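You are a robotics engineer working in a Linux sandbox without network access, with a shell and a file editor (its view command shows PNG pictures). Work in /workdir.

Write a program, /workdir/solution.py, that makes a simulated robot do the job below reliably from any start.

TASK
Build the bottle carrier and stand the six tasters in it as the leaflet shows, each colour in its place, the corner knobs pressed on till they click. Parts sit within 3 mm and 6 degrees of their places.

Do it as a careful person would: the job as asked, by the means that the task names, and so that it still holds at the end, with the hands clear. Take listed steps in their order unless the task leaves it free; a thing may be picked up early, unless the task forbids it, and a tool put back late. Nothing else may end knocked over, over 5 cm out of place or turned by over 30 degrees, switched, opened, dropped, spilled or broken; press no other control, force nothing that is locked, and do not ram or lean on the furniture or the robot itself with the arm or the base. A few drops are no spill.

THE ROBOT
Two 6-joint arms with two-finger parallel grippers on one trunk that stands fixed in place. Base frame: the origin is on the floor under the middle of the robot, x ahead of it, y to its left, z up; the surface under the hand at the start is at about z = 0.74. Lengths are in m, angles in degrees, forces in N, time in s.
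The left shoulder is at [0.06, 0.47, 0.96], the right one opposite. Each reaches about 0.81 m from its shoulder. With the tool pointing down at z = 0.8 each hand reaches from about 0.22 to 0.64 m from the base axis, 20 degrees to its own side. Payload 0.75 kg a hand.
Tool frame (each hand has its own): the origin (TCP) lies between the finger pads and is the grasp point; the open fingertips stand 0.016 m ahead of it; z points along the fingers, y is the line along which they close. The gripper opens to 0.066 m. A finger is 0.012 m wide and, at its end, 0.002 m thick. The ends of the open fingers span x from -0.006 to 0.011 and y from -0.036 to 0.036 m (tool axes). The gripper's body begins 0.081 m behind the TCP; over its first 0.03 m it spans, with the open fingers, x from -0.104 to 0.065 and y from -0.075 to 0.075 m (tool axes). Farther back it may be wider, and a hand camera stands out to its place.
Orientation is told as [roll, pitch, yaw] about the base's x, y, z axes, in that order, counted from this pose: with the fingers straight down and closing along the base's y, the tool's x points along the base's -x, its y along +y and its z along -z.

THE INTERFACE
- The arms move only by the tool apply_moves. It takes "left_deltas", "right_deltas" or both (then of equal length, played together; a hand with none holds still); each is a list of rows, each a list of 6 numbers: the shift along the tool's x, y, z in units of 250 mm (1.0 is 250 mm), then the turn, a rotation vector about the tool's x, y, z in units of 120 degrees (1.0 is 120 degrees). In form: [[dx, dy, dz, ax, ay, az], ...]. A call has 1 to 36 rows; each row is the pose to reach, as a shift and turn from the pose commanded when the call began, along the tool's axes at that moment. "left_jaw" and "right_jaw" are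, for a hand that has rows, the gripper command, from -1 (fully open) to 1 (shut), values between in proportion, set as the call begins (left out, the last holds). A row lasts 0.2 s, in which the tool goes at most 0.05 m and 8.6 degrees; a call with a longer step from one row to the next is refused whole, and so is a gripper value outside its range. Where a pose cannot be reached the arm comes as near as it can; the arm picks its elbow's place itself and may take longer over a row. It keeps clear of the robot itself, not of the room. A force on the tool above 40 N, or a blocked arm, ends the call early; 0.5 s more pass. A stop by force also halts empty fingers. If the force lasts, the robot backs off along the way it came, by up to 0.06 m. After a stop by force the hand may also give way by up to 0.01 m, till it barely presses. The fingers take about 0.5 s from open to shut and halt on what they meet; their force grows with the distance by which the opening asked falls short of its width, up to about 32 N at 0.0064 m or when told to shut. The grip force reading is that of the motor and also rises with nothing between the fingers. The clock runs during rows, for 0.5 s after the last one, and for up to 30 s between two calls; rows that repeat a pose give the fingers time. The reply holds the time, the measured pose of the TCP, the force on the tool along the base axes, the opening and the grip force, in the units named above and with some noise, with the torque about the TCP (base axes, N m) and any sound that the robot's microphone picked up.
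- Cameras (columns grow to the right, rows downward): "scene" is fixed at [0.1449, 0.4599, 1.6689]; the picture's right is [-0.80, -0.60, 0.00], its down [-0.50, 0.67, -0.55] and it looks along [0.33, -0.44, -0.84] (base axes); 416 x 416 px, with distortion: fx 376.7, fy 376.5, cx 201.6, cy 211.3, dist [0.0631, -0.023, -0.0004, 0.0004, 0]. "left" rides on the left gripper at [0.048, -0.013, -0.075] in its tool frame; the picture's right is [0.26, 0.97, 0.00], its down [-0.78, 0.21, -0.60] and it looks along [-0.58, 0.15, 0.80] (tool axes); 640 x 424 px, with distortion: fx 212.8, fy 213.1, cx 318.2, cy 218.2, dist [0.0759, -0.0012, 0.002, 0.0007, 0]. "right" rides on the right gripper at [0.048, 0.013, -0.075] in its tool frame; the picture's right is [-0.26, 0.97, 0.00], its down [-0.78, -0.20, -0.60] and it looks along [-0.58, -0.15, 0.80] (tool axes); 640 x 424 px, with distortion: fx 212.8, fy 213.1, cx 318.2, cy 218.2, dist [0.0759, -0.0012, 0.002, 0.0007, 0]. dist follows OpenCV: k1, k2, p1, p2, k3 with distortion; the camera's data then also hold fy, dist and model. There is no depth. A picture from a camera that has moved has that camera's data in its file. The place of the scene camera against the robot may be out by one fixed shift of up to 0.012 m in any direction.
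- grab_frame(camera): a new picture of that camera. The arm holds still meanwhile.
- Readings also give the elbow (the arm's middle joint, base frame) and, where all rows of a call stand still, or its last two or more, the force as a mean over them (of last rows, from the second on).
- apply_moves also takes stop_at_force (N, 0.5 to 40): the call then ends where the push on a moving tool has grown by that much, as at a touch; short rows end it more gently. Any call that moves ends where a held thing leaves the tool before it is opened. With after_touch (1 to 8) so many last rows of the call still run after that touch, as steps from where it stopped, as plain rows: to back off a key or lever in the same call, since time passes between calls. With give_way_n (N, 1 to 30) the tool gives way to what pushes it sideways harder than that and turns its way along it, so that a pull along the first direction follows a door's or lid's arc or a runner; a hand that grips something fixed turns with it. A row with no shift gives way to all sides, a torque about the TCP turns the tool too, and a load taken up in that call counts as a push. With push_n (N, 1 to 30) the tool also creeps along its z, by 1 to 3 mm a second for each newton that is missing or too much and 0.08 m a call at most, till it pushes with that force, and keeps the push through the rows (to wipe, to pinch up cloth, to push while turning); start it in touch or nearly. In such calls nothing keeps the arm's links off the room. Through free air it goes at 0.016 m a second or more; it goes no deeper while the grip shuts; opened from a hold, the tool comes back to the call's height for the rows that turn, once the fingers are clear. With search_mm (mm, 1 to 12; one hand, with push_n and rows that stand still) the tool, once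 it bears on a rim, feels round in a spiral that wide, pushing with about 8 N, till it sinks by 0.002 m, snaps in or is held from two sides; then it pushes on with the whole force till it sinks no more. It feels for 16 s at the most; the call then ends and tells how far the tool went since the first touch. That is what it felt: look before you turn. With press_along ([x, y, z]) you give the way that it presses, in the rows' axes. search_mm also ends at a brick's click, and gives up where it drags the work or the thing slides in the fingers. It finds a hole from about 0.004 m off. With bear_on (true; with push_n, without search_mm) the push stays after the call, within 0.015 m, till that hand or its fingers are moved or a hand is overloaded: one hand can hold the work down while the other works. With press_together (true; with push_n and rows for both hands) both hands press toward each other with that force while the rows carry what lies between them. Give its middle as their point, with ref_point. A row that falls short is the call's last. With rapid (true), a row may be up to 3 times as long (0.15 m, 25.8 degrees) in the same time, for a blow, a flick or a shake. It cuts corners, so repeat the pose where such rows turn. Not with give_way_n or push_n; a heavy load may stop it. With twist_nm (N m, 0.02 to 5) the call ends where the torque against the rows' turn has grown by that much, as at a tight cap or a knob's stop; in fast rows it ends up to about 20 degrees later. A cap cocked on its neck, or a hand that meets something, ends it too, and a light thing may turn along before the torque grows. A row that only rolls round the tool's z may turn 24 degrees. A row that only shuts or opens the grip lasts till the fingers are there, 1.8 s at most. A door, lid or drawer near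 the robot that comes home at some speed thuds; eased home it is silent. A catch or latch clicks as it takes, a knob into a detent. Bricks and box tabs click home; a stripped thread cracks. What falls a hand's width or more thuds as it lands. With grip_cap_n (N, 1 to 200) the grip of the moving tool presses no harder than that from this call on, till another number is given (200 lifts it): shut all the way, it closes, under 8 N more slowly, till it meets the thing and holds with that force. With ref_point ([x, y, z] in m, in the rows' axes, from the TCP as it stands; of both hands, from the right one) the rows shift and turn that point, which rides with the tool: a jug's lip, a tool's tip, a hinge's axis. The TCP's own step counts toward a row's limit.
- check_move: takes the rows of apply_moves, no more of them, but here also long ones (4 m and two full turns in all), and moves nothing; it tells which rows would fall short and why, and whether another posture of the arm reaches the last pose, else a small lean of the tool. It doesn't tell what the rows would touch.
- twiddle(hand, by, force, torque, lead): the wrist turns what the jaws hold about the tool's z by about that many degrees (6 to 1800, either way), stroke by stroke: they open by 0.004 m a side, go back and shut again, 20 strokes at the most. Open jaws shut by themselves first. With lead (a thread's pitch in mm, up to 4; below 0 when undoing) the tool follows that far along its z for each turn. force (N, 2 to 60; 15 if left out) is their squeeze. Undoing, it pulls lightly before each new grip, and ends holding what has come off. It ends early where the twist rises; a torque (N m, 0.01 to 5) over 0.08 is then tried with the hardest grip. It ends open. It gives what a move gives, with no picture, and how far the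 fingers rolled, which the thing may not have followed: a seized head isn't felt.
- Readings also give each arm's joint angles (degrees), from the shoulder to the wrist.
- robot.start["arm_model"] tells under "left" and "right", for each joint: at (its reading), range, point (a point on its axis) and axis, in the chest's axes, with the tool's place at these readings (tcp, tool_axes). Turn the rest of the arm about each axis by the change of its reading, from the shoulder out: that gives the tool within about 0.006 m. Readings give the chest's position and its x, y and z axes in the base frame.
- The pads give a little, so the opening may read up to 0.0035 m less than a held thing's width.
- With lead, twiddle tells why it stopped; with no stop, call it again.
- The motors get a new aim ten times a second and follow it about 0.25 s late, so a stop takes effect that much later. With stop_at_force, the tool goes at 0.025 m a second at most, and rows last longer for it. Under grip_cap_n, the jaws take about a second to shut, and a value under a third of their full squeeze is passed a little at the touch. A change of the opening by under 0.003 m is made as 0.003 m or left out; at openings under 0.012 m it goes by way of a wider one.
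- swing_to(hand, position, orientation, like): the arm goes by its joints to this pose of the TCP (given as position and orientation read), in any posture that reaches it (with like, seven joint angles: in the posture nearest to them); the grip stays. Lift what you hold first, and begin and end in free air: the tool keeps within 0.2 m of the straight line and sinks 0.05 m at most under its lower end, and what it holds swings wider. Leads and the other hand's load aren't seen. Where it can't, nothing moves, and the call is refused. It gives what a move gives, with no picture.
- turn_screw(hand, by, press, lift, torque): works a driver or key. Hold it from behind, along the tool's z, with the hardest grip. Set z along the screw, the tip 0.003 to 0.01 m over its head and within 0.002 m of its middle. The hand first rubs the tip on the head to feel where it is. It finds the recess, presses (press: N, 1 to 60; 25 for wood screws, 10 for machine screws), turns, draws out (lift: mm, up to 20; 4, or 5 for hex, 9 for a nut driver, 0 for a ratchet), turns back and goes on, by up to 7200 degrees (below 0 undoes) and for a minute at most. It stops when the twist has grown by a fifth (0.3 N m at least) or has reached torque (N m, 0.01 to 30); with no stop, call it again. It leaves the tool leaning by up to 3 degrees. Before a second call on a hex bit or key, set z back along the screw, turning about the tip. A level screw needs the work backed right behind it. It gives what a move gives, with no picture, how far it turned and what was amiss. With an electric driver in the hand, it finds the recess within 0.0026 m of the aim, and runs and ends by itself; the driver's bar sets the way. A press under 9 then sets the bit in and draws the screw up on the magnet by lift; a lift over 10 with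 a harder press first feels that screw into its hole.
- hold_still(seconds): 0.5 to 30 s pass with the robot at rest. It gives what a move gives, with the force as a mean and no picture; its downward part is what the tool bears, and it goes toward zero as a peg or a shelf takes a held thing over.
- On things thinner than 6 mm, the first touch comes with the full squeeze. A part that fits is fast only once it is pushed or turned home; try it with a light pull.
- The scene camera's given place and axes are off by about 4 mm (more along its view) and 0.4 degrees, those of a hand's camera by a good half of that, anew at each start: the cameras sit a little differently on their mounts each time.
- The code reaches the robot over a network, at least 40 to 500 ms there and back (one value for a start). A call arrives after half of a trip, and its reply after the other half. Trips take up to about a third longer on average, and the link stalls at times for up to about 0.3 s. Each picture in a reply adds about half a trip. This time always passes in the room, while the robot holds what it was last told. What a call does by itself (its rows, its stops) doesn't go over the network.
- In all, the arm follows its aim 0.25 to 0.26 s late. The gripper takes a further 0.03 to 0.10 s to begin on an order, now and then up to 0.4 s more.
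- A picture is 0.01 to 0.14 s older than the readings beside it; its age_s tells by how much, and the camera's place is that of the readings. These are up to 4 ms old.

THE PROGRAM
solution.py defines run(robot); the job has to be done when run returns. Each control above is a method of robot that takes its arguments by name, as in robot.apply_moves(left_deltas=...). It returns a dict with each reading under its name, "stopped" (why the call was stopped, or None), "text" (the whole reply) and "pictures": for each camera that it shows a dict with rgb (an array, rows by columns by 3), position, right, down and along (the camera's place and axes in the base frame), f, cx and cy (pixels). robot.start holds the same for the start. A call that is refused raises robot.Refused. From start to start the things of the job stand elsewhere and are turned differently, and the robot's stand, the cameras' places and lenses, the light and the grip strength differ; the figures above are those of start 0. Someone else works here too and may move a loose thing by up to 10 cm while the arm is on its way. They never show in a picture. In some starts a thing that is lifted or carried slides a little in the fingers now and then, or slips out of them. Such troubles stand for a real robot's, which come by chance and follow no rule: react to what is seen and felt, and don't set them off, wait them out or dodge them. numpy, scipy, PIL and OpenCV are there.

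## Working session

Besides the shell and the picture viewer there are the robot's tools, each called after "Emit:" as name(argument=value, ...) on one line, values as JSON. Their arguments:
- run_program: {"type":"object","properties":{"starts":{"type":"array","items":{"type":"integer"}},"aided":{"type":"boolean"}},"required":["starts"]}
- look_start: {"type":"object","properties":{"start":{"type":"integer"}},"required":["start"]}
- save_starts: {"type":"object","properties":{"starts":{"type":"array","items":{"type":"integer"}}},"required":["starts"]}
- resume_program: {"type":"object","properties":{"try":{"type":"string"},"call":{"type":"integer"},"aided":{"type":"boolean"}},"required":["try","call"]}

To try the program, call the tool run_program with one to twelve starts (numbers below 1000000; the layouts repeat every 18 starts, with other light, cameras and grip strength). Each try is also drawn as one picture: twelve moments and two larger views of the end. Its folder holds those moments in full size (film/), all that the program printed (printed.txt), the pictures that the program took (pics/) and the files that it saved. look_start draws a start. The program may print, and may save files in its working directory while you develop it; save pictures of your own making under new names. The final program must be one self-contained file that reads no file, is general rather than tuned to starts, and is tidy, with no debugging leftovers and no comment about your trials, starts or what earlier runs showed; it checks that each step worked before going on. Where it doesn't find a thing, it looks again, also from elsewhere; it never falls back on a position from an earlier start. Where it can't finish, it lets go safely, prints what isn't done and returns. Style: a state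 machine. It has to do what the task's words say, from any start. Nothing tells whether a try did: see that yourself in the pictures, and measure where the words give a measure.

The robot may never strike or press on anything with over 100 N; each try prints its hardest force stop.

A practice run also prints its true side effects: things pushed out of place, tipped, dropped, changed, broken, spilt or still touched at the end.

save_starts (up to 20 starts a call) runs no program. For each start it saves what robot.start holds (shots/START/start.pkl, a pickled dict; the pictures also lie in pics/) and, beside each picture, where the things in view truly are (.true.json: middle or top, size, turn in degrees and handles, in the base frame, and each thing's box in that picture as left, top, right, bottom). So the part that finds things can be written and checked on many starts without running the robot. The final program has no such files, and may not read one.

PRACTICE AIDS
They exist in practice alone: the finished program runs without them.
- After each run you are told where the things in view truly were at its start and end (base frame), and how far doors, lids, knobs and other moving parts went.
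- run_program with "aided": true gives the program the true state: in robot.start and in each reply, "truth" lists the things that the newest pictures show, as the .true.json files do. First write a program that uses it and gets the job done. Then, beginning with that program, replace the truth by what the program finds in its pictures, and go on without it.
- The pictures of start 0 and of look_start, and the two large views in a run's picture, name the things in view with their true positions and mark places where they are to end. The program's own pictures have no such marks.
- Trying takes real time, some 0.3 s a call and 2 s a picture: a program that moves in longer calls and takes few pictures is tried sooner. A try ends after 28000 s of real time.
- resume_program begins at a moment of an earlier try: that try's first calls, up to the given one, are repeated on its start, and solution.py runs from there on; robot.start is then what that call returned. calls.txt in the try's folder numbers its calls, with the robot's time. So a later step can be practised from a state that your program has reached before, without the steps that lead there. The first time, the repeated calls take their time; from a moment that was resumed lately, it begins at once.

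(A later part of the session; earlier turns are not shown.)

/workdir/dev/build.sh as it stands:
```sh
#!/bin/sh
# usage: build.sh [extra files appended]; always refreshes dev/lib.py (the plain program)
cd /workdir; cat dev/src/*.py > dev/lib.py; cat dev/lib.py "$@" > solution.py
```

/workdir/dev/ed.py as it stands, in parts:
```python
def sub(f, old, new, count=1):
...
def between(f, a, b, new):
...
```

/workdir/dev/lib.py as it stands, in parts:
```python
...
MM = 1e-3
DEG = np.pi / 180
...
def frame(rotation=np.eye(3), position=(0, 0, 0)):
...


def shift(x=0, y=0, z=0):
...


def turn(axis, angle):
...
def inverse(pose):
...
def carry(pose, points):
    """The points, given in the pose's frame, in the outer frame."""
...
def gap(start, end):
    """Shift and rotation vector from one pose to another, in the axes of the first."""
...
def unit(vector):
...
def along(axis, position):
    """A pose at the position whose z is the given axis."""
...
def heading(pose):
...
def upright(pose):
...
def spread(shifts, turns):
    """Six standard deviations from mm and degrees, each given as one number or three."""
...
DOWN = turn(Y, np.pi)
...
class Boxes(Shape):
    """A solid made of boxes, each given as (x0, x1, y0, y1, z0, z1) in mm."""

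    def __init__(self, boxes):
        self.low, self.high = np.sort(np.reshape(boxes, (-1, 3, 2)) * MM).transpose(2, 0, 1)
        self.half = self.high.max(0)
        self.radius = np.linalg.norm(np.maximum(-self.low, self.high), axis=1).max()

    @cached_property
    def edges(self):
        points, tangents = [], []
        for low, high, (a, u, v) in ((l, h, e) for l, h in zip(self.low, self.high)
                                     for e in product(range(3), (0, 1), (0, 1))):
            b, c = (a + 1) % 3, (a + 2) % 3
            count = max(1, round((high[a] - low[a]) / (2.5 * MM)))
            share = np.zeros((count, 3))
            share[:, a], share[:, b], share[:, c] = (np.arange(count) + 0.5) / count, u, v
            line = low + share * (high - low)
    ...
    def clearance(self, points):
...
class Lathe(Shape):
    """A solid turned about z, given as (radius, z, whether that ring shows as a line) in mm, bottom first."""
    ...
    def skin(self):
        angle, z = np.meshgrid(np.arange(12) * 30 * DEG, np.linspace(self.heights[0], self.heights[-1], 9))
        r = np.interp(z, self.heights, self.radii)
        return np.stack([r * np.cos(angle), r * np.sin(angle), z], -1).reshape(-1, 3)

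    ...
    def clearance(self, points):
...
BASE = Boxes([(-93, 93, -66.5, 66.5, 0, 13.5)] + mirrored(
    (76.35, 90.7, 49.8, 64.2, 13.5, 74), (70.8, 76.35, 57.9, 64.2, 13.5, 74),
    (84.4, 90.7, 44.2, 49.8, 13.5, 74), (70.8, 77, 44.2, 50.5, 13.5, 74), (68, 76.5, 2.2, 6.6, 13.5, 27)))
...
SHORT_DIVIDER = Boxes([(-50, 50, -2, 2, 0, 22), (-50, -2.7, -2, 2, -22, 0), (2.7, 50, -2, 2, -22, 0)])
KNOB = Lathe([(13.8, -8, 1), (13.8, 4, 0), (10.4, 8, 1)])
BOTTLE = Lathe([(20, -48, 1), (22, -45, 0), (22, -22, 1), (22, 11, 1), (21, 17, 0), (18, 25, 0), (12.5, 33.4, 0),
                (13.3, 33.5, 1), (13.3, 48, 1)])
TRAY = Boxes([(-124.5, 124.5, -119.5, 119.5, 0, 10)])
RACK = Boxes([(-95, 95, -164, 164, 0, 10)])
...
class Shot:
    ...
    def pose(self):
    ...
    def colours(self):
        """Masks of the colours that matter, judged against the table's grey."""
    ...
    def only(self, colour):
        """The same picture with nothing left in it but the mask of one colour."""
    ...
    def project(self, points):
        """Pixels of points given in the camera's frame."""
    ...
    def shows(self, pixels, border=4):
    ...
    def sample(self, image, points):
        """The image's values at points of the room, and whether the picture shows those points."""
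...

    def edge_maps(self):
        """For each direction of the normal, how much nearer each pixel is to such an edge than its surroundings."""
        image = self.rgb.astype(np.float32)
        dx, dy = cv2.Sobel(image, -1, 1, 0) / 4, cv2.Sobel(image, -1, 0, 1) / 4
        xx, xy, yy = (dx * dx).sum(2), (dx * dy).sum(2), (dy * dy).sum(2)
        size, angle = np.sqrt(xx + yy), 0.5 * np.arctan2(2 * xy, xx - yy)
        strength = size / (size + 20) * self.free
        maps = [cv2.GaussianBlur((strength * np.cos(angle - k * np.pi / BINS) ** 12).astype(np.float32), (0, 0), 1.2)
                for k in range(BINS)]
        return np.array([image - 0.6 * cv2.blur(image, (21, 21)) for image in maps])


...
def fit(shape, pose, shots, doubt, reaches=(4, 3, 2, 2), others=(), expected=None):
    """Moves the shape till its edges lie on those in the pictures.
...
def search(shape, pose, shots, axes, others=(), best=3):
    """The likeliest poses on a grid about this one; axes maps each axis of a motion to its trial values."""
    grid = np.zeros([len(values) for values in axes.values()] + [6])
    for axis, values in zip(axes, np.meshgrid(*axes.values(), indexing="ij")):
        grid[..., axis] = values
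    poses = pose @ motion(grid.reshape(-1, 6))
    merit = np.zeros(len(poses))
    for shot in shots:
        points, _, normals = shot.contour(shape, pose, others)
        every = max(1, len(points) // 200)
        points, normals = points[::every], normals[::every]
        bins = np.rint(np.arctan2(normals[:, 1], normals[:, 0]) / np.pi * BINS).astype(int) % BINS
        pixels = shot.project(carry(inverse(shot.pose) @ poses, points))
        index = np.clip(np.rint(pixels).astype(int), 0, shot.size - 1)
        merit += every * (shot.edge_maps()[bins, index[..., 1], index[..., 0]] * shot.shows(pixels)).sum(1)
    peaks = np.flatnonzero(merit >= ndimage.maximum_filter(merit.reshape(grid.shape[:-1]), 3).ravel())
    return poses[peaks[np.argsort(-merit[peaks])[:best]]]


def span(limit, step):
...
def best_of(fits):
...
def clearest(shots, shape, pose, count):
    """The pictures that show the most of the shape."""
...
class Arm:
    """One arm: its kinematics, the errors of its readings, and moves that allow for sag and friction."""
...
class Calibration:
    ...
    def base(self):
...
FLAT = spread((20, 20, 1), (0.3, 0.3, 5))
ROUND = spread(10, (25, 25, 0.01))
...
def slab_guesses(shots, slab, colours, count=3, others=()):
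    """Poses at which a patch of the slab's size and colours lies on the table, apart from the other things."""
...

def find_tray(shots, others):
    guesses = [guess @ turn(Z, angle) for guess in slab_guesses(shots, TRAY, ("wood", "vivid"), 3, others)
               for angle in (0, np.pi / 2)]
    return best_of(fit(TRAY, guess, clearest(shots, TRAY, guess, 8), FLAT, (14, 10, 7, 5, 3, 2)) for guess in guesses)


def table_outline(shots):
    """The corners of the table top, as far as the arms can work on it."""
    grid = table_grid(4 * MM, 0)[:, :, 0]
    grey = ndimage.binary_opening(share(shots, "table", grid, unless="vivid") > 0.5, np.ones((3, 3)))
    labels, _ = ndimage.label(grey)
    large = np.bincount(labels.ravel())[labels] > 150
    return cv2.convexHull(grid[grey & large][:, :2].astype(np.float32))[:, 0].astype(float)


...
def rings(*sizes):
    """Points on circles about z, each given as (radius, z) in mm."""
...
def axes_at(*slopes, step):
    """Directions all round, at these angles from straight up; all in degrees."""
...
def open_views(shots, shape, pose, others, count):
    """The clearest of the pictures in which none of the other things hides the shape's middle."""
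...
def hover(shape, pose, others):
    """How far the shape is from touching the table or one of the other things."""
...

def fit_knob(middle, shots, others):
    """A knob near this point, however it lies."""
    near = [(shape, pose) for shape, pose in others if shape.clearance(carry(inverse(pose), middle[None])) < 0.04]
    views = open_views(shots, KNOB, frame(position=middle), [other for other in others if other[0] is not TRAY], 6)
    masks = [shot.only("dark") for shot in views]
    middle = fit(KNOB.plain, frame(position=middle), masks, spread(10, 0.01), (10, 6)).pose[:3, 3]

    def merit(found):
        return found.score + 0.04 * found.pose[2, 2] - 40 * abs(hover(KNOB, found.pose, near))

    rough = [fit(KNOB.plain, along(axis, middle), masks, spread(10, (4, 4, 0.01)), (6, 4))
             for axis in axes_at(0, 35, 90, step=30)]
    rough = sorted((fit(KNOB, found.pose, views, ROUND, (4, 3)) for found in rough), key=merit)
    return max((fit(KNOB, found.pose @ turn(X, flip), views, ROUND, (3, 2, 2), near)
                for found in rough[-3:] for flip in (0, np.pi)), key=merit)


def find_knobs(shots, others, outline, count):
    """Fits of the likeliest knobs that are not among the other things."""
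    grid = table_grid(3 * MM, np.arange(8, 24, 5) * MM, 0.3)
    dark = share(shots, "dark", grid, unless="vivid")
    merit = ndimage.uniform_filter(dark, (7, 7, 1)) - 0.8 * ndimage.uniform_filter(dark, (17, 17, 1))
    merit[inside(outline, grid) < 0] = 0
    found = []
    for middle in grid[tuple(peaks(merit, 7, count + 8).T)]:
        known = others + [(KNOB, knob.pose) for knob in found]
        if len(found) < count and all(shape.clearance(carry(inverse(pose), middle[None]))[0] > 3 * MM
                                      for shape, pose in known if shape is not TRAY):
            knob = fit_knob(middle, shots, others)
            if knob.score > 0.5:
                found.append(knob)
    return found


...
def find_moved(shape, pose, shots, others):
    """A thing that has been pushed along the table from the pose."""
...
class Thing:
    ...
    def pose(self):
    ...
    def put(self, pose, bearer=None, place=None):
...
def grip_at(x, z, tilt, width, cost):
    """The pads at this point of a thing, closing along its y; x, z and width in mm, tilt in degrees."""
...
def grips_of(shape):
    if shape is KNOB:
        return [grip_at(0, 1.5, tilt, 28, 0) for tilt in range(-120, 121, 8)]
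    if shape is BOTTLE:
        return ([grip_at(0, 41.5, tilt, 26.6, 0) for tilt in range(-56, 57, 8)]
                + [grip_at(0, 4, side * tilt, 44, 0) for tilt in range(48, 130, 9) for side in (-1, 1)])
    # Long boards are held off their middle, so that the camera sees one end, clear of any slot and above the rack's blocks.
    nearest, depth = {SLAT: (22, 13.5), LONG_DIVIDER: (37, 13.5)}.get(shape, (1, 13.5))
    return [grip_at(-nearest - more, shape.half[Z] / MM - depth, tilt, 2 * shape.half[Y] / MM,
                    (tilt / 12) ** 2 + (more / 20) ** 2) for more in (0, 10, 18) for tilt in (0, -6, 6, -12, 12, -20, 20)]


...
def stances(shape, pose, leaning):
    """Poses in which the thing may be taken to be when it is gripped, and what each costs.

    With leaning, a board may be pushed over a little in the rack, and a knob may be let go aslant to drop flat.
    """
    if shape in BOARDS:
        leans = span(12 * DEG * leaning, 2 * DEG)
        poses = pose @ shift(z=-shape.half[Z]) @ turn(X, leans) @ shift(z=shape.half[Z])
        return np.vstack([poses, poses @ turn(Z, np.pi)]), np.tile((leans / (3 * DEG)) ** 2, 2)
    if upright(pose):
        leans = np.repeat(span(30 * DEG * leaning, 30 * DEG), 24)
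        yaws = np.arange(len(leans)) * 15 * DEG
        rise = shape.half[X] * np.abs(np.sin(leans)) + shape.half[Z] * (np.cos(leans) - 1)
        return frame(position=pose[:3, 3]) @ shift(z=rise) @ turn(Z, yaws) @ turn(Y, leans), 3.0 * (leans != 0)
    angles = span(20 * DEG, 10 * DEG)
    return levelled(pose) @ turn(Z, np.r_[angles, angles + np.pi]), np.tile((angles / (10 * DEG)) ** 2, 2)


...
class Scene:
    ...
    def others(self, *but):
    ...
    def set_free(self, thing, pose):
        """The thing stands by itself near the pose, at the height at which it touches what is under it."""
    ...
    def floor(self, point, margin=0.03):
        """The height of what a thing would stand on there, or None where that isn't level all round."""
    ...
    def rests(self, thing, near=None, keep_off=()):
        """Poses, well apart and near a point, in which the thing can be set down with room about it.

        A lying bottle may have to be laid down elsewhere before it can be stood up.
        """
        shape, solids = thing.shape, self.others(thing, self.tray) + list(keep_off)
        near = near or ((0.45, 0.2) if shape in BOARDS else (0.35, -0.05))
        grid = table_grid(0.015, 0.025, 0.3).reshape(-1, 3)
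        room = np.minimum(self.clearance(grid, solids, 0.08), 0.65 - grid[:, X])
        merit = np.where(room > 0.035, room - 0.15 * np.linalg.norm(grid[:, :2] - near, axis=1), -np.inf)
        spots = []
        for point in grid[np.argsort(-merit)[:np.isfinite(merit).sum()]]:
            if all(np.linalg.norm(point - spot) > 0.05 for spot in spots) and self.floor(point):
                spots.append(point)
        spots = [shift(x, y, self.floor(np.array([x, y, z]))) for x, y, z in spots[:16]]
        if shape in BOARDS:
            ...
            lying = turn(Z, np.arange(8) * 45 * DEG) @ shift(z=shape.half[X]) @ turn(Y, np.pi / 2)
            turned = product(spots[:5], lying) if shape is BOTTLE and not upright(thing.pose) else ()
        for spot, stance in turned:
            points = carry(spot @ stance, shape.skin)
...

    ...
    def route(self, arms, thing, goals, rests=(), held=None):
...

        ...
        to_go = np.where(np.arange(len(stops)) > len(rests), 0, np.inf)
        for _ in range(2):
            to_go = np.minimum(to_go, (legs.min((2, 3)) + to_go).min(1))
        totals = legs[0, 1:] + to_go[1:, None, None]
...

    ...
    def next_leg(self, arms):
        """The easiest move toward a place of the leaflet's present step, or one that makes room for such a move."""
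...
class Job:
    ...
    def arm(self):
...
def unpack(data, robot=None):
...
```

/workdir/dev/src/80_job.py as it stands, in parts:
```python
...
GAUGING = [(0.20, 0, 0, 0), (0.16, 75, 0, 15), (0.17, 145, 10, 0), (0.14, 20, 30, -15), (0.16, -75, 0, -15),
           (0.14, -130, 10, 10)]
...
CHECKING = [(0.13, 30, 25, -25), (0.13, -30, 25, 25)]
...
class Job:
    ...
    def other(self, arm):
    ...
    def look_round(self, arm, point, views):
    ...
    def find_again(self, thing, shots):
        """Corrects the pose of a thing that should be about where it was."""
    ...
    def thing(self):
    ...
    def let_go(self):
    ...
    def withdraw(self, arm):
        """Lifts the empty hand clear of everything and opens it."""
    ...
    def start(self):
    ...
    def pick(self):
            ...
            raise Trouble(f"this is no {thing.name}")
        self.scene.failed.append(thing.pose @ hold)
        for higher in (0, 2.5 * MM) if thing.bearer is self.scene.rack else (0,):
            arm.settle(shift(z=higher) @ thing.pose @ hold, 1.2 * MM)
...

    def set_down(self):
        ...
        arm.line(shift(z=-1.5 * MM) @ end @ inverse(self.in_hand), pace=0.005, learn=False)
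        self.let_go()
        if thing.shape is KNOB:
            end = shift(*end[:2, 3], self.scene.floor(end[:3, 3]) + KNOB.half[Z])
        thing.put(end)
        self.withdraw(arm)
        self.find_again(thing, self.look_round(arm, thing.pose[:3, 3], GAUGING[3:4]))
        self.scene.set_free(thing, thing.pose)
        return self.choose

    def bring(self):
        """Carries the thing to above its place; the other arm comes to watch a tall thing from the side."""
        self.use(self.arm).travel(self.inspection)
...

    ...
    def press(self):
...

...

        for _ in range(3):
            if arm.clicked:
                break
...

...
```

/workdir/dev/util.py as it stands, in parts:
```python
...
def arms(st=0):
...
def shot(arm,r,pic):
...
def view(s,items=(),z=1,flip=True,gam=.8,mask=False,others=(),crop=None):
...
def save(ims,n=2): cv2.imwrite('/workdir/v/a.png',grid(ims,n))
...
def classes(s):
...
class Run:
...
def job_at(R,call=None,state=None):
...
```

View /workdir/v/a.png

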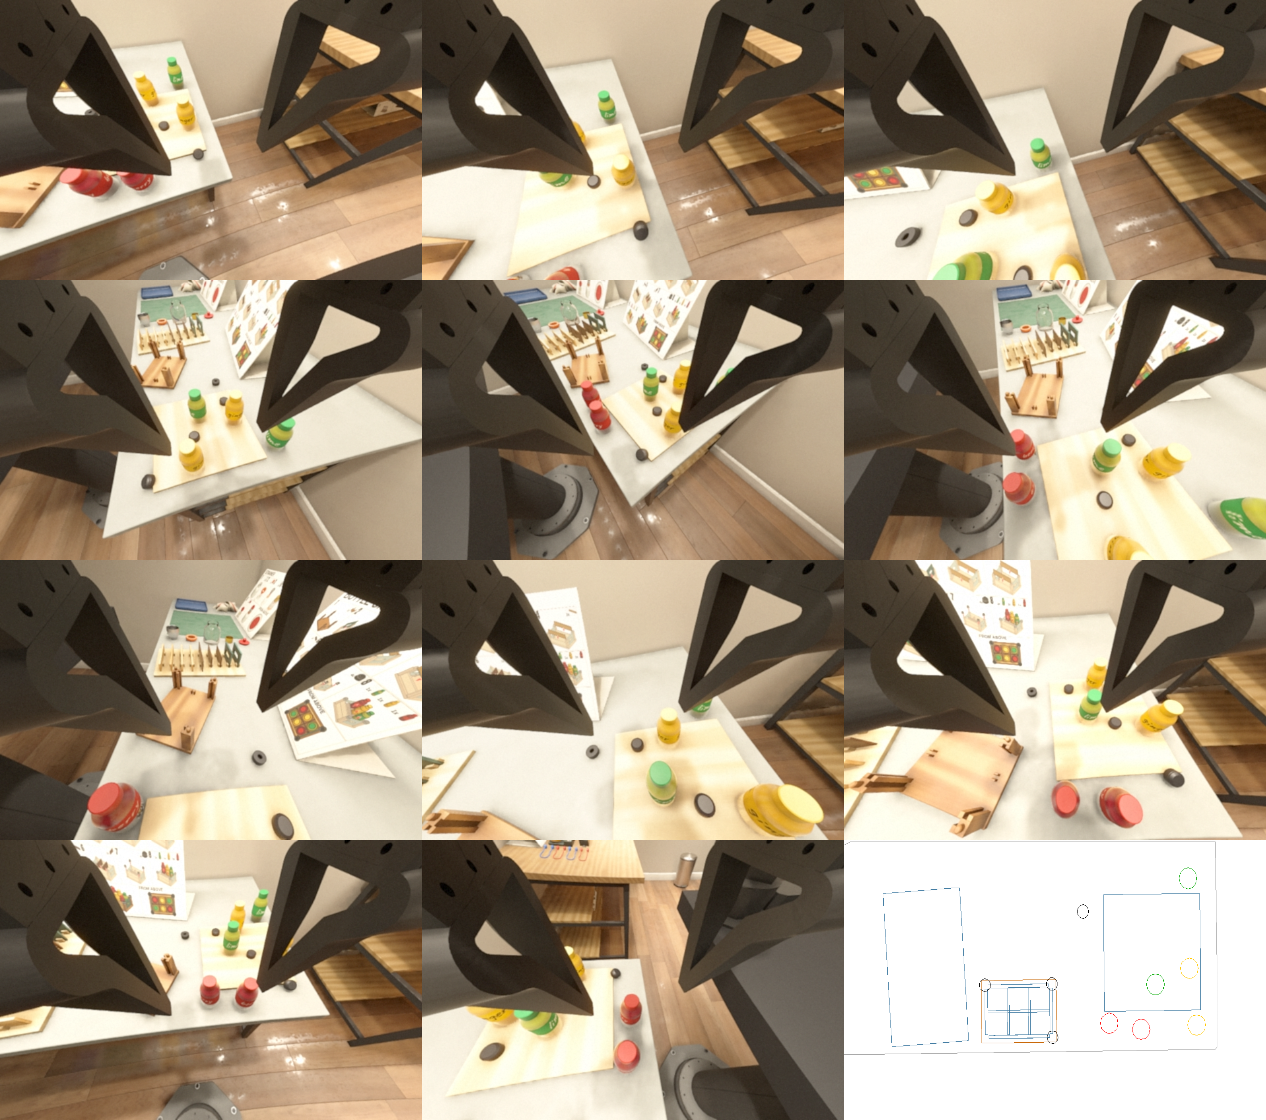

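```bash
cd /workdir/dev; cat > t_tmp.py <<'E'
from util import *
R=Run(40,48,final=False)
TT=[T['things'] if isinstance(T,dict) else T for T in R.log['truth']]
print({(tuple(t['centre']),t['tilt'],t['yaw']) for T in TT[:17] for t in T if 'knob' in t['name']})
J=job_at(R,1013,'choose'); S=J.scene; K=[t for t in S.loose if t.shape is KNOB][0]
ims=[]
for k in (8,12,13,14,11,9):
    s=R[k+87]; px=s.project(carry(inverse(s.pose),K.pose[None,:3,3]))[0]
    im=cv2.getRectSubPix(np.ascontiguousarray(s.rgb[...,::-1]),(70,70),tuple(map(float,px))); ims.append(cv2.resize(im[::-1,::-1],None,fx=4,fy=4,interpolation=cv2.INTER_CUBIC))
save(ims,6)
# all layouts: knob tilts in truth
import collections
for st in range(18):
    ds=[d for d in glob.glob('/workdir/runs/0[1-4]*') if int(d.split('start')[-1])%18==st]
    got=set()
    for d in ds:
        try: L=pickle.load(open(d+'/log.pkl','rb'))
        except Exception: continue
        if 'truth' not in L or not L['marks'] or L['marks'][0][1]!='start': continue
        for T in L['truth'][:17]:
            if T: got|={(tuple(t['centre']),t['tilt']) for t in (T['things'] if isinstance(T,dict) else T) if 'knob' in t['name']}
        if got: break
    print(st,sorted(got))
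E
OMP_NUM_THREADS=1 python t_tmp.py
```

```text
set()
0 [((0.305, -0.231, 0.748), 0)]
1 []
2 [((0.3, -0.212, 0.748), 0), ((0.324, -0.344, 0.754), 31)]
3 []
4 []
5 [((0.393, -0.332, 0.758), 0)]
6 []
7 []
8 []
9 []
10 []
11 []
12 []
13 []
14 []
15 []
16 []
17 [((0.404, -0.085, 0.753), 32)]
```

View /workdir/v/a.png

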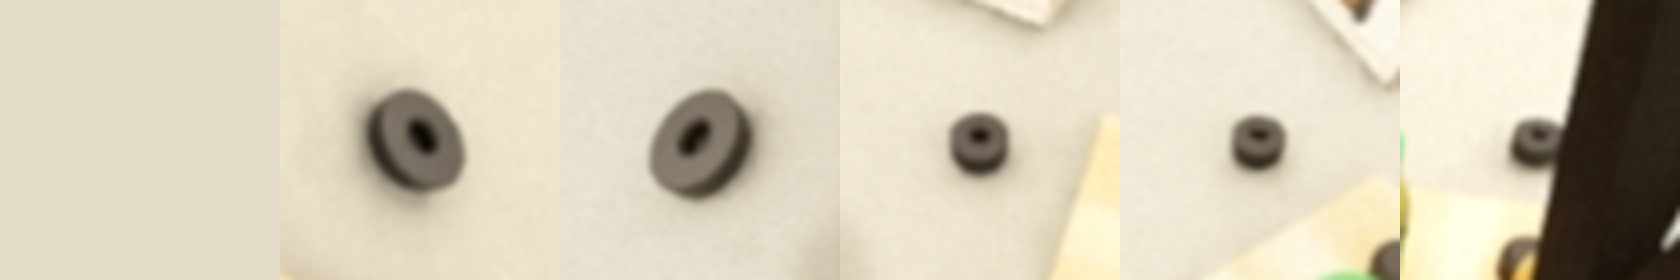

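```bash
cd /workdir/dev
./build.sh; cat hook.py >> lib.py; cat > t_tmp.py <<'E'
from util import *
R=Run(40,48,final=False)
J=job_at(R,280,'choose'); S=J.scene; true=S.tray.pose
ims=[]
for k0,call in ((0,64),(29,136),(58,208),(87,280)):
    Jk=job_at(R,call,'take_stock'); R.arms['right'].errors=Jk.right.errors; R.final=True
    right=[R[k] for k in range(k0,k0+29) if R.log['shots'][k][0]=='right']
    oth=[(RACK,S.rack.pose),(BASE,Jk.scene.base.pose)]
    g=slab_guesses(right,TRAY,("wood","vivid"),3,oth); f=find_tray(right,oth); f2=fit(TRAY,true,clearest(right,TRAY,true,8),FLAT,(14,10,7,5,3,2))
    print([ (p[:2,3].round(2),round(heading(p)/DEG)) for p in g],round(f.score,2),f.pose[:2,3].round(3),round(f2.score,2),(gap(true,f2.pose)*U).round(1), right[0].arm.gain, np.round(R.arms['right'].highlights))
    if k0==0:
        for k in (1,5,8):
            s=right[k]; c=classes(s); c[s.colours['wood'][::-1,::-1]]=(150,220,220); ims+=[view(s,[(TRAY,true)],gam=1),c]
save([cv2.resize(i,None,fx=.8,fy=.8) for i in ims])
E
OMP_NUM_THREADS=1 python t_tmp.py
```

```text
[(array([ 0.61, -0.2 ]), 90), (array([ 0.62, -0.21]), 0), (array([ 0.62, -0.21]), 175)] 0.46 [ 0.62 -0.21] 0.81 [-0.7 -0.4 -0.  -0.1 -0.  -0.1] 1.0 [224. 243. 242. 235. 219. 249. 246. 247. 254.]Traceback (most recent call last):
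  File "/workdir/dev/t_tmp.py", line 13, in <module>
    s=right[k]; c=classes(s); c[s.colours['wood'][::-1,::-1]]=(150,220,220); ims+=[view(s,[(TRAY,true)],gam=1),c]
                  ~~~~~~~^^^
  File "/workdir/dev/util.py", line 26, in classes
    for n,c in dict(table=(200,200,200),dark=(255,0,0),base=(0,110,220),red=(0,0,255),yellow=(0,255,255),green=(0,200,0)).items(): im[s.colours[n]]=c
                                                                                                                                   ~~^^^^^^^^^^^^^^
IndexError: arrays used as indices must be of integer (or boolean) type
```

View /workdir/v/a.png

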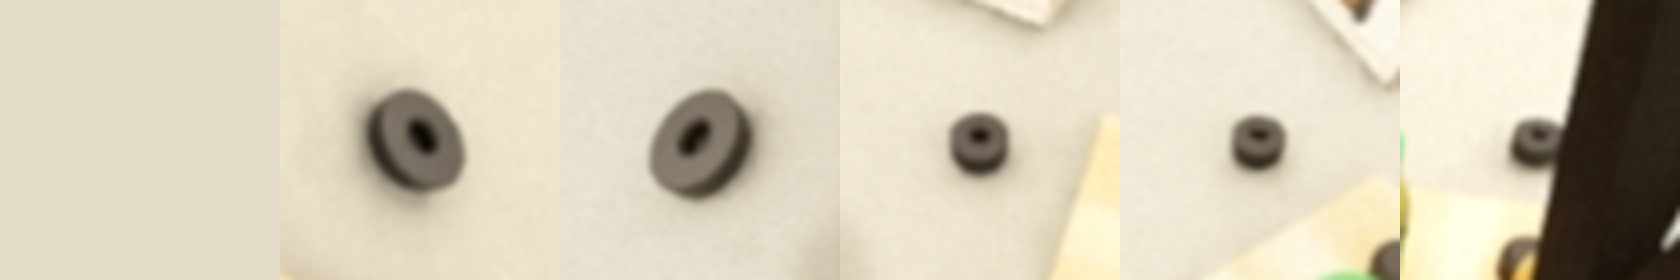

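```bash
cd /workdir/dev; sed -i 's/im\[s.colours\[n\]\]=c/im[s.colours[n]>.5]=c/' util.py; OMP_NUM_THREADS=1 python t_tmp.py
```

```text
[(array([ 0.61, -0.2 ]), 90), (array([ 0.62, -0.21]), 0), (array([ 0.62, -0.21]), 175)] 0.46 [ 0.62 -0.21] 0.81 [-0.7 -0.4 -0.  -0.1 -0.  -0.1] 1.0 [224. 243. 242. 235. 219. 249. 246. 247. 254.]
[(array([ 0.61, -0.2 ]), 90), (array([ 0.61, -0.21]), 0), (array([ 0.62, -0.21]), 175)] 0.47 [ 0.62 -0.21] 0.85 [-0.3 -0.2  0.2 -0.2  0.1 -0. ] 1.0 [224. 243. 242. 235. 219. 249. 246. 247. 254.]
[(array([ 0.61, -0.2 ]), 90), (array([ 0.61, -0.21]), 0), (array([ 0.61, -0.21]), 175)] 0.53 [ 0.62 -0.21] 0.86 [-0.3 -0.1 -0.  -0.1  0.  -0. ] 1.0 [224. 243. 242. 235. 219. 249. 246. 247. 254.]
[(array([ 0.61, -0.2 ]), 90), (array([ 0.56, -0.21]), 0), (array([ 0.55, -0.2 ]), 90)] 0.83 [ 0.56 -0.21] 0.82 [-0.   0.1  0.  -0.1 -0.   0. ] 1.0 [224. 243. 242. 235. 219. 249. 246. 247. 254.]
```

View /workdir/v/a.png

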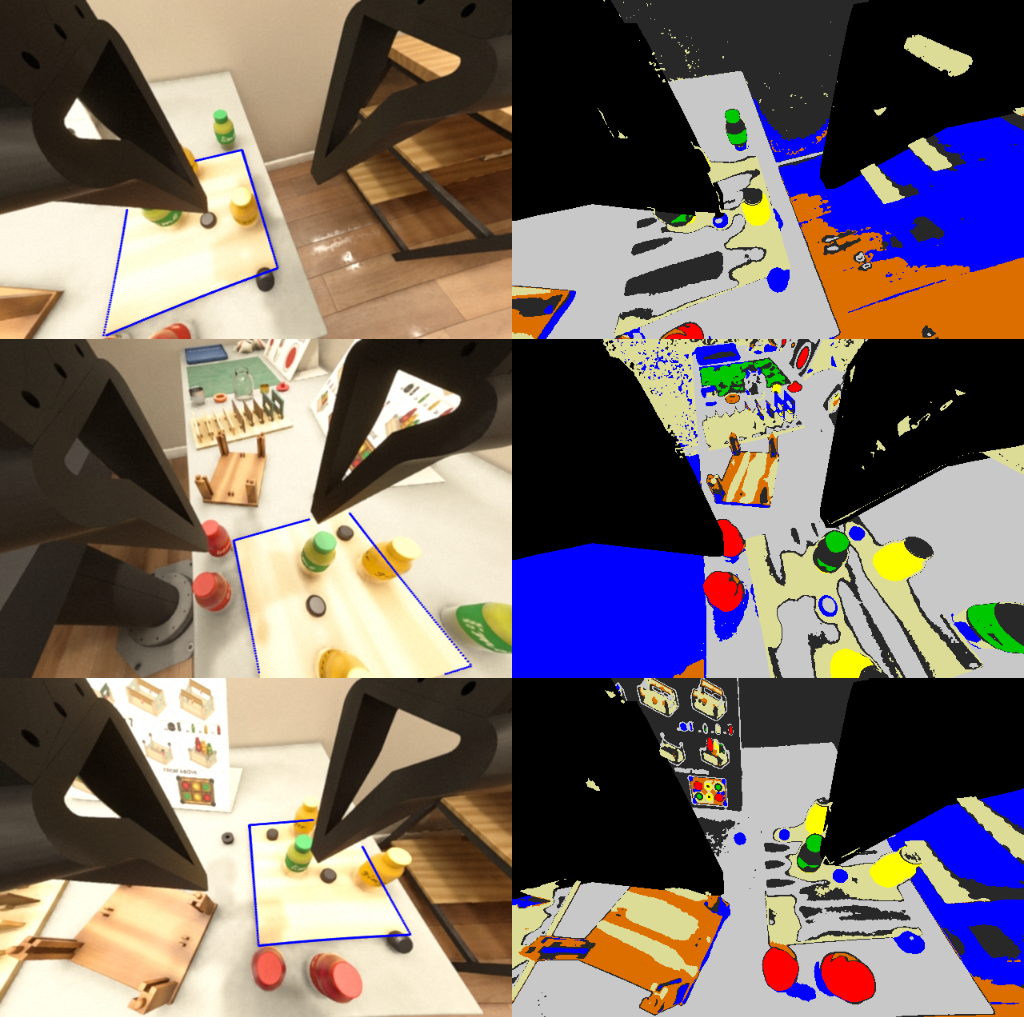

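```bash
cd /workdir/dev; python - <<'E'
from ed import *
between('60_finding.py','def find_tray(','def table_outline(','''def find_tray(shots, others):
    """The tray, by its colour; where glare has washed that out, by its edges alone."""
    def fits(guess):
        views = clearest(shots, TRAY, guess, 8)
        return [fit(TRAY, guess @ turn(Z, angle), views, FLAT, (14, 10, 7, 5, 3, 2)) for angle in (0, np.pi / 2)]

    found = best_of(sum(map(fits, slab_guesses(shots, TRAY, ("wood", "vivid"), 3, others)), []))
    if found.score < 0.7:
        found = best_of([found, *fits(find_moved(TRAY, found.pose, clearest(shots, TRAY, found.pose, 5), others).pose)])
    return found


''')
sub('30_vision.py','''    def edge_maps(self):''','''    @cached_property
    def edge_maps(self):''')
sub('30_vision.py','shot.edge_maps()[bins','shot.edge_maps[bins')
sub('30_vision.py','return np.array([image - 0.6 * cv2.blur(image, (21, 21)) for image in maps])','return np.array([image - 0.6 * cv2.blur(image, (21, 21)) for image in maps], np.float16)')
sub('30_vision.py','* shot.shows(pixels)).sum(1)\n    peaks','* shot.shows(pixels)).sum(1, float)\n    peaks')
E
./build.sh; cat hook.py >> lib.py; cat > t_tmp.py <<'E'
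from util import *
import lib
R=Run(40,48,final=False)
J=job_at(R,280,'choose'); S=J.scene; true=S.tray.pose
K=[t for t in S.loose if t.shape is KNOB]
for t in K: print(t.pose[:3,3].round(3),round(np.degrees(np.arccos(t.pose[2,2]))))
HOLED=Lathe([(4.1,-8.02,1),(13.8,-8,1),(13.8,4,0),(10.4,8,1)])
for k0,call in ((0,64),(29,136),(58,208)):
    Jk=job_at(R,call,'take_stock'); R.arms['right'].errors=Jk.right.errors; R.final=True
    right=[R[k] for k in range(k0,k0+29) if R.log['shots'][k][0]=='right']
    oth=[(RACK,S.rack.pose),(BASE,Jk.scene.base.pose)]
    t0=time.time(); f=find_tray(right,oth); print(round(f.score,2),f.pose[:2,3].round(3),round(time.time()-t0))
    for t in K:
        views=open_views(right,KNOB,t.pose,S.others(t,S.tray),6); m=t.pose[:3,3]
        out=[]
        for sh in (KNOB,HOLED):
            for flip in (0,np.pi):
                f=fit(sh,shift(*m)@turn(X,flip),views,spread(5,(1,1,.01)),(5,4,3,2,2)); out.append((round(f.score,2),round(hover(KNOB,f.pose,S.others(t))*1e3,1)))
        f=fit_knob(m,right,S.others(t))
        print('  ',m.round(2),[tuple(map(float,o)) for o in out],round(f.score,2),round(np.degrees(np.arccos(f.pose[2,2]))))
E
OMP_NUM_THREADS=1 python t_tmp.py
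```

```text
[ 0.65 -0.04  0.75] 13
[ 0.64 -0.14  0.76] 3
[ 0.43 -0.3   0.76] 36
[ 0.54 -0.23  0.76] 3
0.81 [ 0.56 -0.21] 23
   [ 0.65 -0.03  0.75] [(0.75, 2.6), (0.8700000047683716, -1.1), (0.75, 2.6), (0.8799999952316284, -1.1)] 0.78 13
   [ 0.64 -0.14  0.76] [(0.9300000071525574, -0.3), (0.8700000047683716, -3.9), (0.9300000071525574, -0.3), (0.7699999809265137, -3.9)] 0.93 2
   [ 0.43 -0.3   0.75] [(0.6600000262260437, -3.2), (0.699999988079071, -4.4), (0.6600000262260437, -3.2), (0.6399999856948853, -4.5)] 0.84 37
   [ 0.54 -0.23  0.76] [(0.9200000166893005, 1.1), (0.8199999928474426, -3.1), (0.9200000166893005, 1.1), (0.7099999785423279, -3.2)] 0.91 2
0.84 [ 0.56 -0.21] 23
   [ 0.65 -0.03  0.75] [(0.75, 2.6), (0.8799999952316284, -1.2), (0.75, 2.6), (0.8700000047683716, -1.3)] 0.77 11
   [ 0.64 -0.14  0.76] [(0.8899999856948853, -0.5), (0.8500000238418579, -4.3), (0.8899999856948853, -0.5), (0.7400000095367432, -4.3)] 0.89 2
   [ 0.43 -0.3   0.75] [(0.699999988079071, -2.9), (0.699999988079071, -3.9), (0.699999988079071, -2.9), (0.6299999952316284, -4.1)] 0.86 36
   [ 0.54 -0.23  0.76] [(0.8700000047683716, 1.2), (0.8399999737739563, -2.5), (0.8700000047683716, 1.2), (0.7300000190734863, -2.5)] 0.86 2
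0.86 [ 0.56 -0.21] 21
   [ 0.65 -0.03  0.75] [(0.75, 2.5), (0.8799999952316284, -1.3), (0.75, 2.5), (0.8799999952316284, -1.4)] 0.78 9
   [ 0.64 -0.14  0.76] [(0.8600000143051147, 0.2), (0.7900000214576721, -3.8), (0.8600000143051147, 0.2), (0.6899999976158142, -3.8)] 0.86 2
   [ 0.43 -0.3   0.75] [(0.6700000166893005, -2.7), (0.6899999976158142, -3.5), (0.6700000166893005, -2.7), (0.6299999952316284, -3.4)] 0.82 36
   [ 0.54 -0.23  0.76] [(0.9300000071525574, 1.1), (0.8600000143051147, -2.7), (0.9300000071525574, 1.1), (0.7599999904632568, -2.8)] 0.93 2
```

```bash
cd /workdir/dev; python - <<'E'
from ed import *
sub('20_shapes.py','KNOB = Lathe([(13.8, -8, 1),','KNOB = Lathe([(4.1, -8.02, 1), (13.8, -8, 1),')
sub('20_shapes.py','''        angle, z = np.meshgrid(np.arange(12) * 30 * DEG, np.linspace(self.heights[0], self.heights[-1], 9))
''','''        angle, z = np.meshgrid(np.arange(12) * 30 * DEG, np.linspace(-self.half[Z], self.half[Z], 9))
''')
between('60_finding.py','def fit_knob(','def find_knobs(','''def right_side_up(pose, shots):
    """From 1, where all pictures show a knob's hole on the side that this pose has it on, to -1, where none does."""
    votes = []
    for shot in shots:
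        facing = unit(shot.pose[:3, 3] - pose[:3, 3]) @ pose[:3, Z]
        face = np.sign(facing) * KNOB.half[Z] / MM
        light, shown = shot.sample(shot.light, carry(pose, rings((1, face), (8, face))))
        if shown.all() and abs(facing) > 0.4:
            votes.append(np.sign(facing * (light[:6].mean() - 0.55 * np.median(light[6:].mean(1)))))
    return np.mean(votes) if votes else 0


def fit_knob(middle, shots, others):
    """A knob near this point, however it lies."""
    near = [(shape, pose) for shape, pose in others if shape.clearance(carry(inverse(pose), middle[None])) < 0.04]
    views = open_views(shots, KNOB, frame(position=middle), [other for other in others if other[0] is not TRAY], 6)
    masks = [shot.only("dark") for shot in views]
    middle = fit(KNOB.plain, frame(position=middle), masks, spread(10, 0.01), (10, 6)).pose[:3, 3]

    def merit(found):
        return found.score + 0.06 * right_side_up(found.pose, views) - 40 * abs(hover(KNOB, found.pose, near))

    rough = [fit(KNOB.plain, along(axis, middle), masks, spread(10, (4, 4, 0.01)), (6, 4))
             for axis in axes_at(0, 35, 90, step=30)]
    rough = sorted((fit(KNOB, found.pose, views, ROUND, (4, 3)) for found in rough), key=merit)
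    flips = turn(X, np.array([0, np.pi]))
    flat = [fit(KNOB, shift(*middle) @ flip, views, spread(5, (1, 1, 0.01)), (5, 4, 3, 2), near) for flip in flips]
    return max(flat + [fit(KNOB, found.pose @ flip, views, ROUND, (3, 2, 2), near)
                       for found in rough[-3:] for flip in flips], key=merit)


''')
sub('70_planning.py','''        return [grip_at(0, 1.5, tilt, 28, 0) for tilt in range(-120, 121, 8)]
''','''        return ([grip_at(0, 1.5, tilt, 28, 0) for tilt in range(-120, 121, 8)]
                + [grip_at(0, -2.5, tilt, 28, 0) for tilt in (*range(124, 148, 4), *range(-124, -148, -4))])
''')
sub('70_planning.py','''    if upright(pose):
        leans = np.repeat(span(30 * DEG * leaning, 30 * DEG), 24)
''','''    if upright(pose) or upright(pose @ DOWN):
        leans = np.repeat(span(30 * DEG * leaning, 30 * DEG), 24)
''')
sub('70_planning.py','''        return frame(position=pose[:3, 3]) @ shift(z=rise) @ turn(Z, yaws) @ turn(Y, leans), 3.0 * (leans != 0)
''','''        turned = turn(Z, yaws) @ turn(Y, leans + np.pi * (pose[Z, Z] < 0))
        return frame(position=pose[:3, 3]) @ shift(z=rise) @ turned, 3.0 * (leans != 0)
''')
sub('70_planning.py','''        A lying bottle may have to be laid down elsewhere before it can be stood up.
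''','''        A lying bottle may have to be laid down elsewhere before it can be stood up,
        and a knob that lies upside down has to be stood on its rim on the way.
''')
sub('70_planning.py','''            turned = product(spots[:5], lying) if shape is BOTTLE and not upright(thing.pose) else ()
''','''            overturned = thing.pose[Z, Z] < (0.9 if shape is BOTTLE else -0.3)
            turned = product(spots[:6], lying) if overturned else ()
            poses += [pose @ DOWN for pose in poses[:5] if overturned and shape is KNOB]
''')
sub('70_planning.py','''        for _ in range(2):
            to_go''','''        for _ in range(3):
            to_go''')
between('80_job.py','''        self.let_go()
        if thing.shape is KNOB:
            end = shift(''','''    def bring(self):''','''        self.let_go()
        thing.put(end)
        self.withdraw(arm)
        shots = self.look_round(arm, end[:3, 3], CHECKING + GAUGING[3:4])
        if thing.shape is KNOB:
            thing.put(fit_knob(end[:3, 3], shots, self.scene.others(thing)).pose)
        self.find_again(thing, shots)
        self.scene.set_free(thing, thing.pose)
        return self.choose

''')
sub('80_job.py','''        self.scene.failed.append(thing.pose @ hold)
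''','''        if thing.shape is KNOB and right_side_up(thing.pose, shots) < -0.9:
            thing.put(thing.pose @ DOWN)
            return self.choose
        self.scene.failed.append(thing.pose @ hold)
''')
E
./build.sh; cat hook.py >> lib.py; cat > t_tmp.py <<'E'
from util import *
R=Run(40,48,final=False)
J=job_at(R,280,'choose'); S=J.scene
K=[t for t in S.loose if t.shape is KNOB]
for k0,call in ((0,64),(29,136),(58,208)):
    Jk=job_at(R,call,'take_stock'); R.arms['right'].errors=Jk.right.errors; R.final=True
    right=[R[k] for k in range(k0,k0+29) if R.log['shots'][k][0]=='right']
    for t in K:
        f=fit_knob(t.pose[:3,3],right,S.others(t)); views=open_views(right,KNOB,t.pose,S.others(t,S.tray),6)
        print('  ',f.pose[:3,3].round(3),round(f.score,2),round(np.degrees(np.arccos(f.pose[2,2]))),right_side_up(f.pose,views),end=' |')
        if f.pose[2,2]<0: up=f.pose
    print()
J=job_at(R,917,'choose'); S=J.scene
for t in S.things: t.placings=0
K=[t for t in S.loose if t.shape is KNOB][0]; S.set_free(K,up)
for i in range(4):
    t0=time.time(); L=S.next_leg(J.arms); tl=lambda p:round(np.degrees(np.arccos(-(p@L.grip.hold)[2,2])))
    print(round(time.time()-t0),L.thing.name,L.arm.side,round(L.cost,1),L.start[:3,3].round(3),round(np.degrees(np.arccos(L.start[2,2]))),tl(L.start),'->',L.end[:3,3].round(3),round(np.degrees(np.arccos(np.clip(L.end[2,2],-1,1)))),tl(L.end),L.place)
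    if L.place: break
    L.thing.put(L.end if abs(L.end[2,2])<.5 else shift(*L.end[:2,3],S.floor(L.end[:3,3])+.008)@turn(Y,np.pi*(L.end[2,2]<0)))
E
OMP_NUM_THREADS=1 python t_tmp.py
cat > t_side.py <<'E'
from util import *
for n,st in [(39,s) for s in (32,33,34,35,39)]+[(40,s) for s in (41,43,48,54,56)]+[(33,21),(38,31)]:
    R=Run(n,st,final=False); M=R.log['marks']; o=[]
    for i,m in enumerate(M[:-1]):
        if m[1]=='pick' and M[i+1][1]!='recover':
            J=unpack(m[3])[0]
            if J.thing.shape is KNOB:
                J2=unpack(M[i+1][3])[0]; o.append((right_side_up(J2.thing.pose,[R[m[2]],R[m[2]+1]]),round(np.degrees(np.arccos(min(J2.thing.pose[2,2],1))))))
    print(n,st,[(float(a),b) for a,b in o])
E
OMP_NUM_THREADS=1 python t_side.py
```

```text
   [ 0.65 -0.04  0.75] 0.87 180 1.0 |   [ 0.64 -0.14  0.76] 0.92 2 1.0 |   [ 0.43 -0.3   0.75] 0.84 37 0.6666666666666666 |   [ 0.54 -0.23  0.76] 0.92 1 1.0 |
   [ 0.65 -0.04  0.75] 0.87 180 1.0 |   [ 0.64 -0.14  0.76] 0.89 2 1.0 |   [ 0.43 -0.3   0.75] 0.86 36 1.0 |   [ 0.54 -0.23  0.76] 0.86 2 1.0 |
   [ 0.65 -0.04  0.75] 0.88 180 1.0 |   [ 0.64 -0.14  0.76] 0.86 2 1.0 |   [ 0.43 -0.3   0.75] 0.82 36 0.6666666666666666 |   [ 0.54 -0.23  0.76] 0.93 2 1.0 |
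39 32 [(1.0, 2), (1.0, 2), (1.0, 3), (1.0, 1)]
39 33 [(1.0, 2), (1.0, 2), (1.0, 2), (1.0, 2), (1.0, 2)]
39 34 [(0.0, 2), (0.0, 2), (1.0, 1), (1.0, 49)]
39 35 [(1.0, 2), (0.0, 2), (1.0, 33), (1.0, 2), (1.0, 1)]
39 39 [(1.0, 2), (0.0, 2), (1.0, 2), (1.0, 2), (1.0, 2)]
40 41 [(1.0, 2), (1.0, 2), (1.0, 3), (1.0, 2), (1.0, 2), (0.0, 2)]
40 43 [(1.0, 2), (1.0, 2), (1.0, 37), (1.0, 1)]
40 48 [(1.0, 35), (1.0, 2), (1.0, 2), (1.0, 2)]
40 54 [(1.0, 2), (1.0, 2), (1.0, 28), (1.0, 89), (1.0, 2)]
40 56 [(1.0, 2), (1.0, 2), (1.0, 32), (1.0, 29), (0.0, 3)]
33 21 [(1.0, 2), (1.0, 2), (1.0, 2), (1.0, 2), (1.0, 2)]
38 31 [(1.0, 2), (1.0, 2), (1.0, 2), (1.0, 2), (1.0, 1)]Traceback (most recent call last):
  File "/workdir/dev/t_tmp.py", line 17, in <module>
    t0=time.time(); L=S.next_leg(J.arms); tl=lambda p:round(np.degrees(np.arccos(-(p@L.grip.hold)[2,2])))
                      ~~~~~~~~~~^^^^^^^^
  File "/workdir/dev/lib.py", line 1499, in next_leg
    raise Trouble(f"there is no way to bring a {self.vacant[0].name} to its place")
lib.Trouble: there is no way to bring a knob to its place
```

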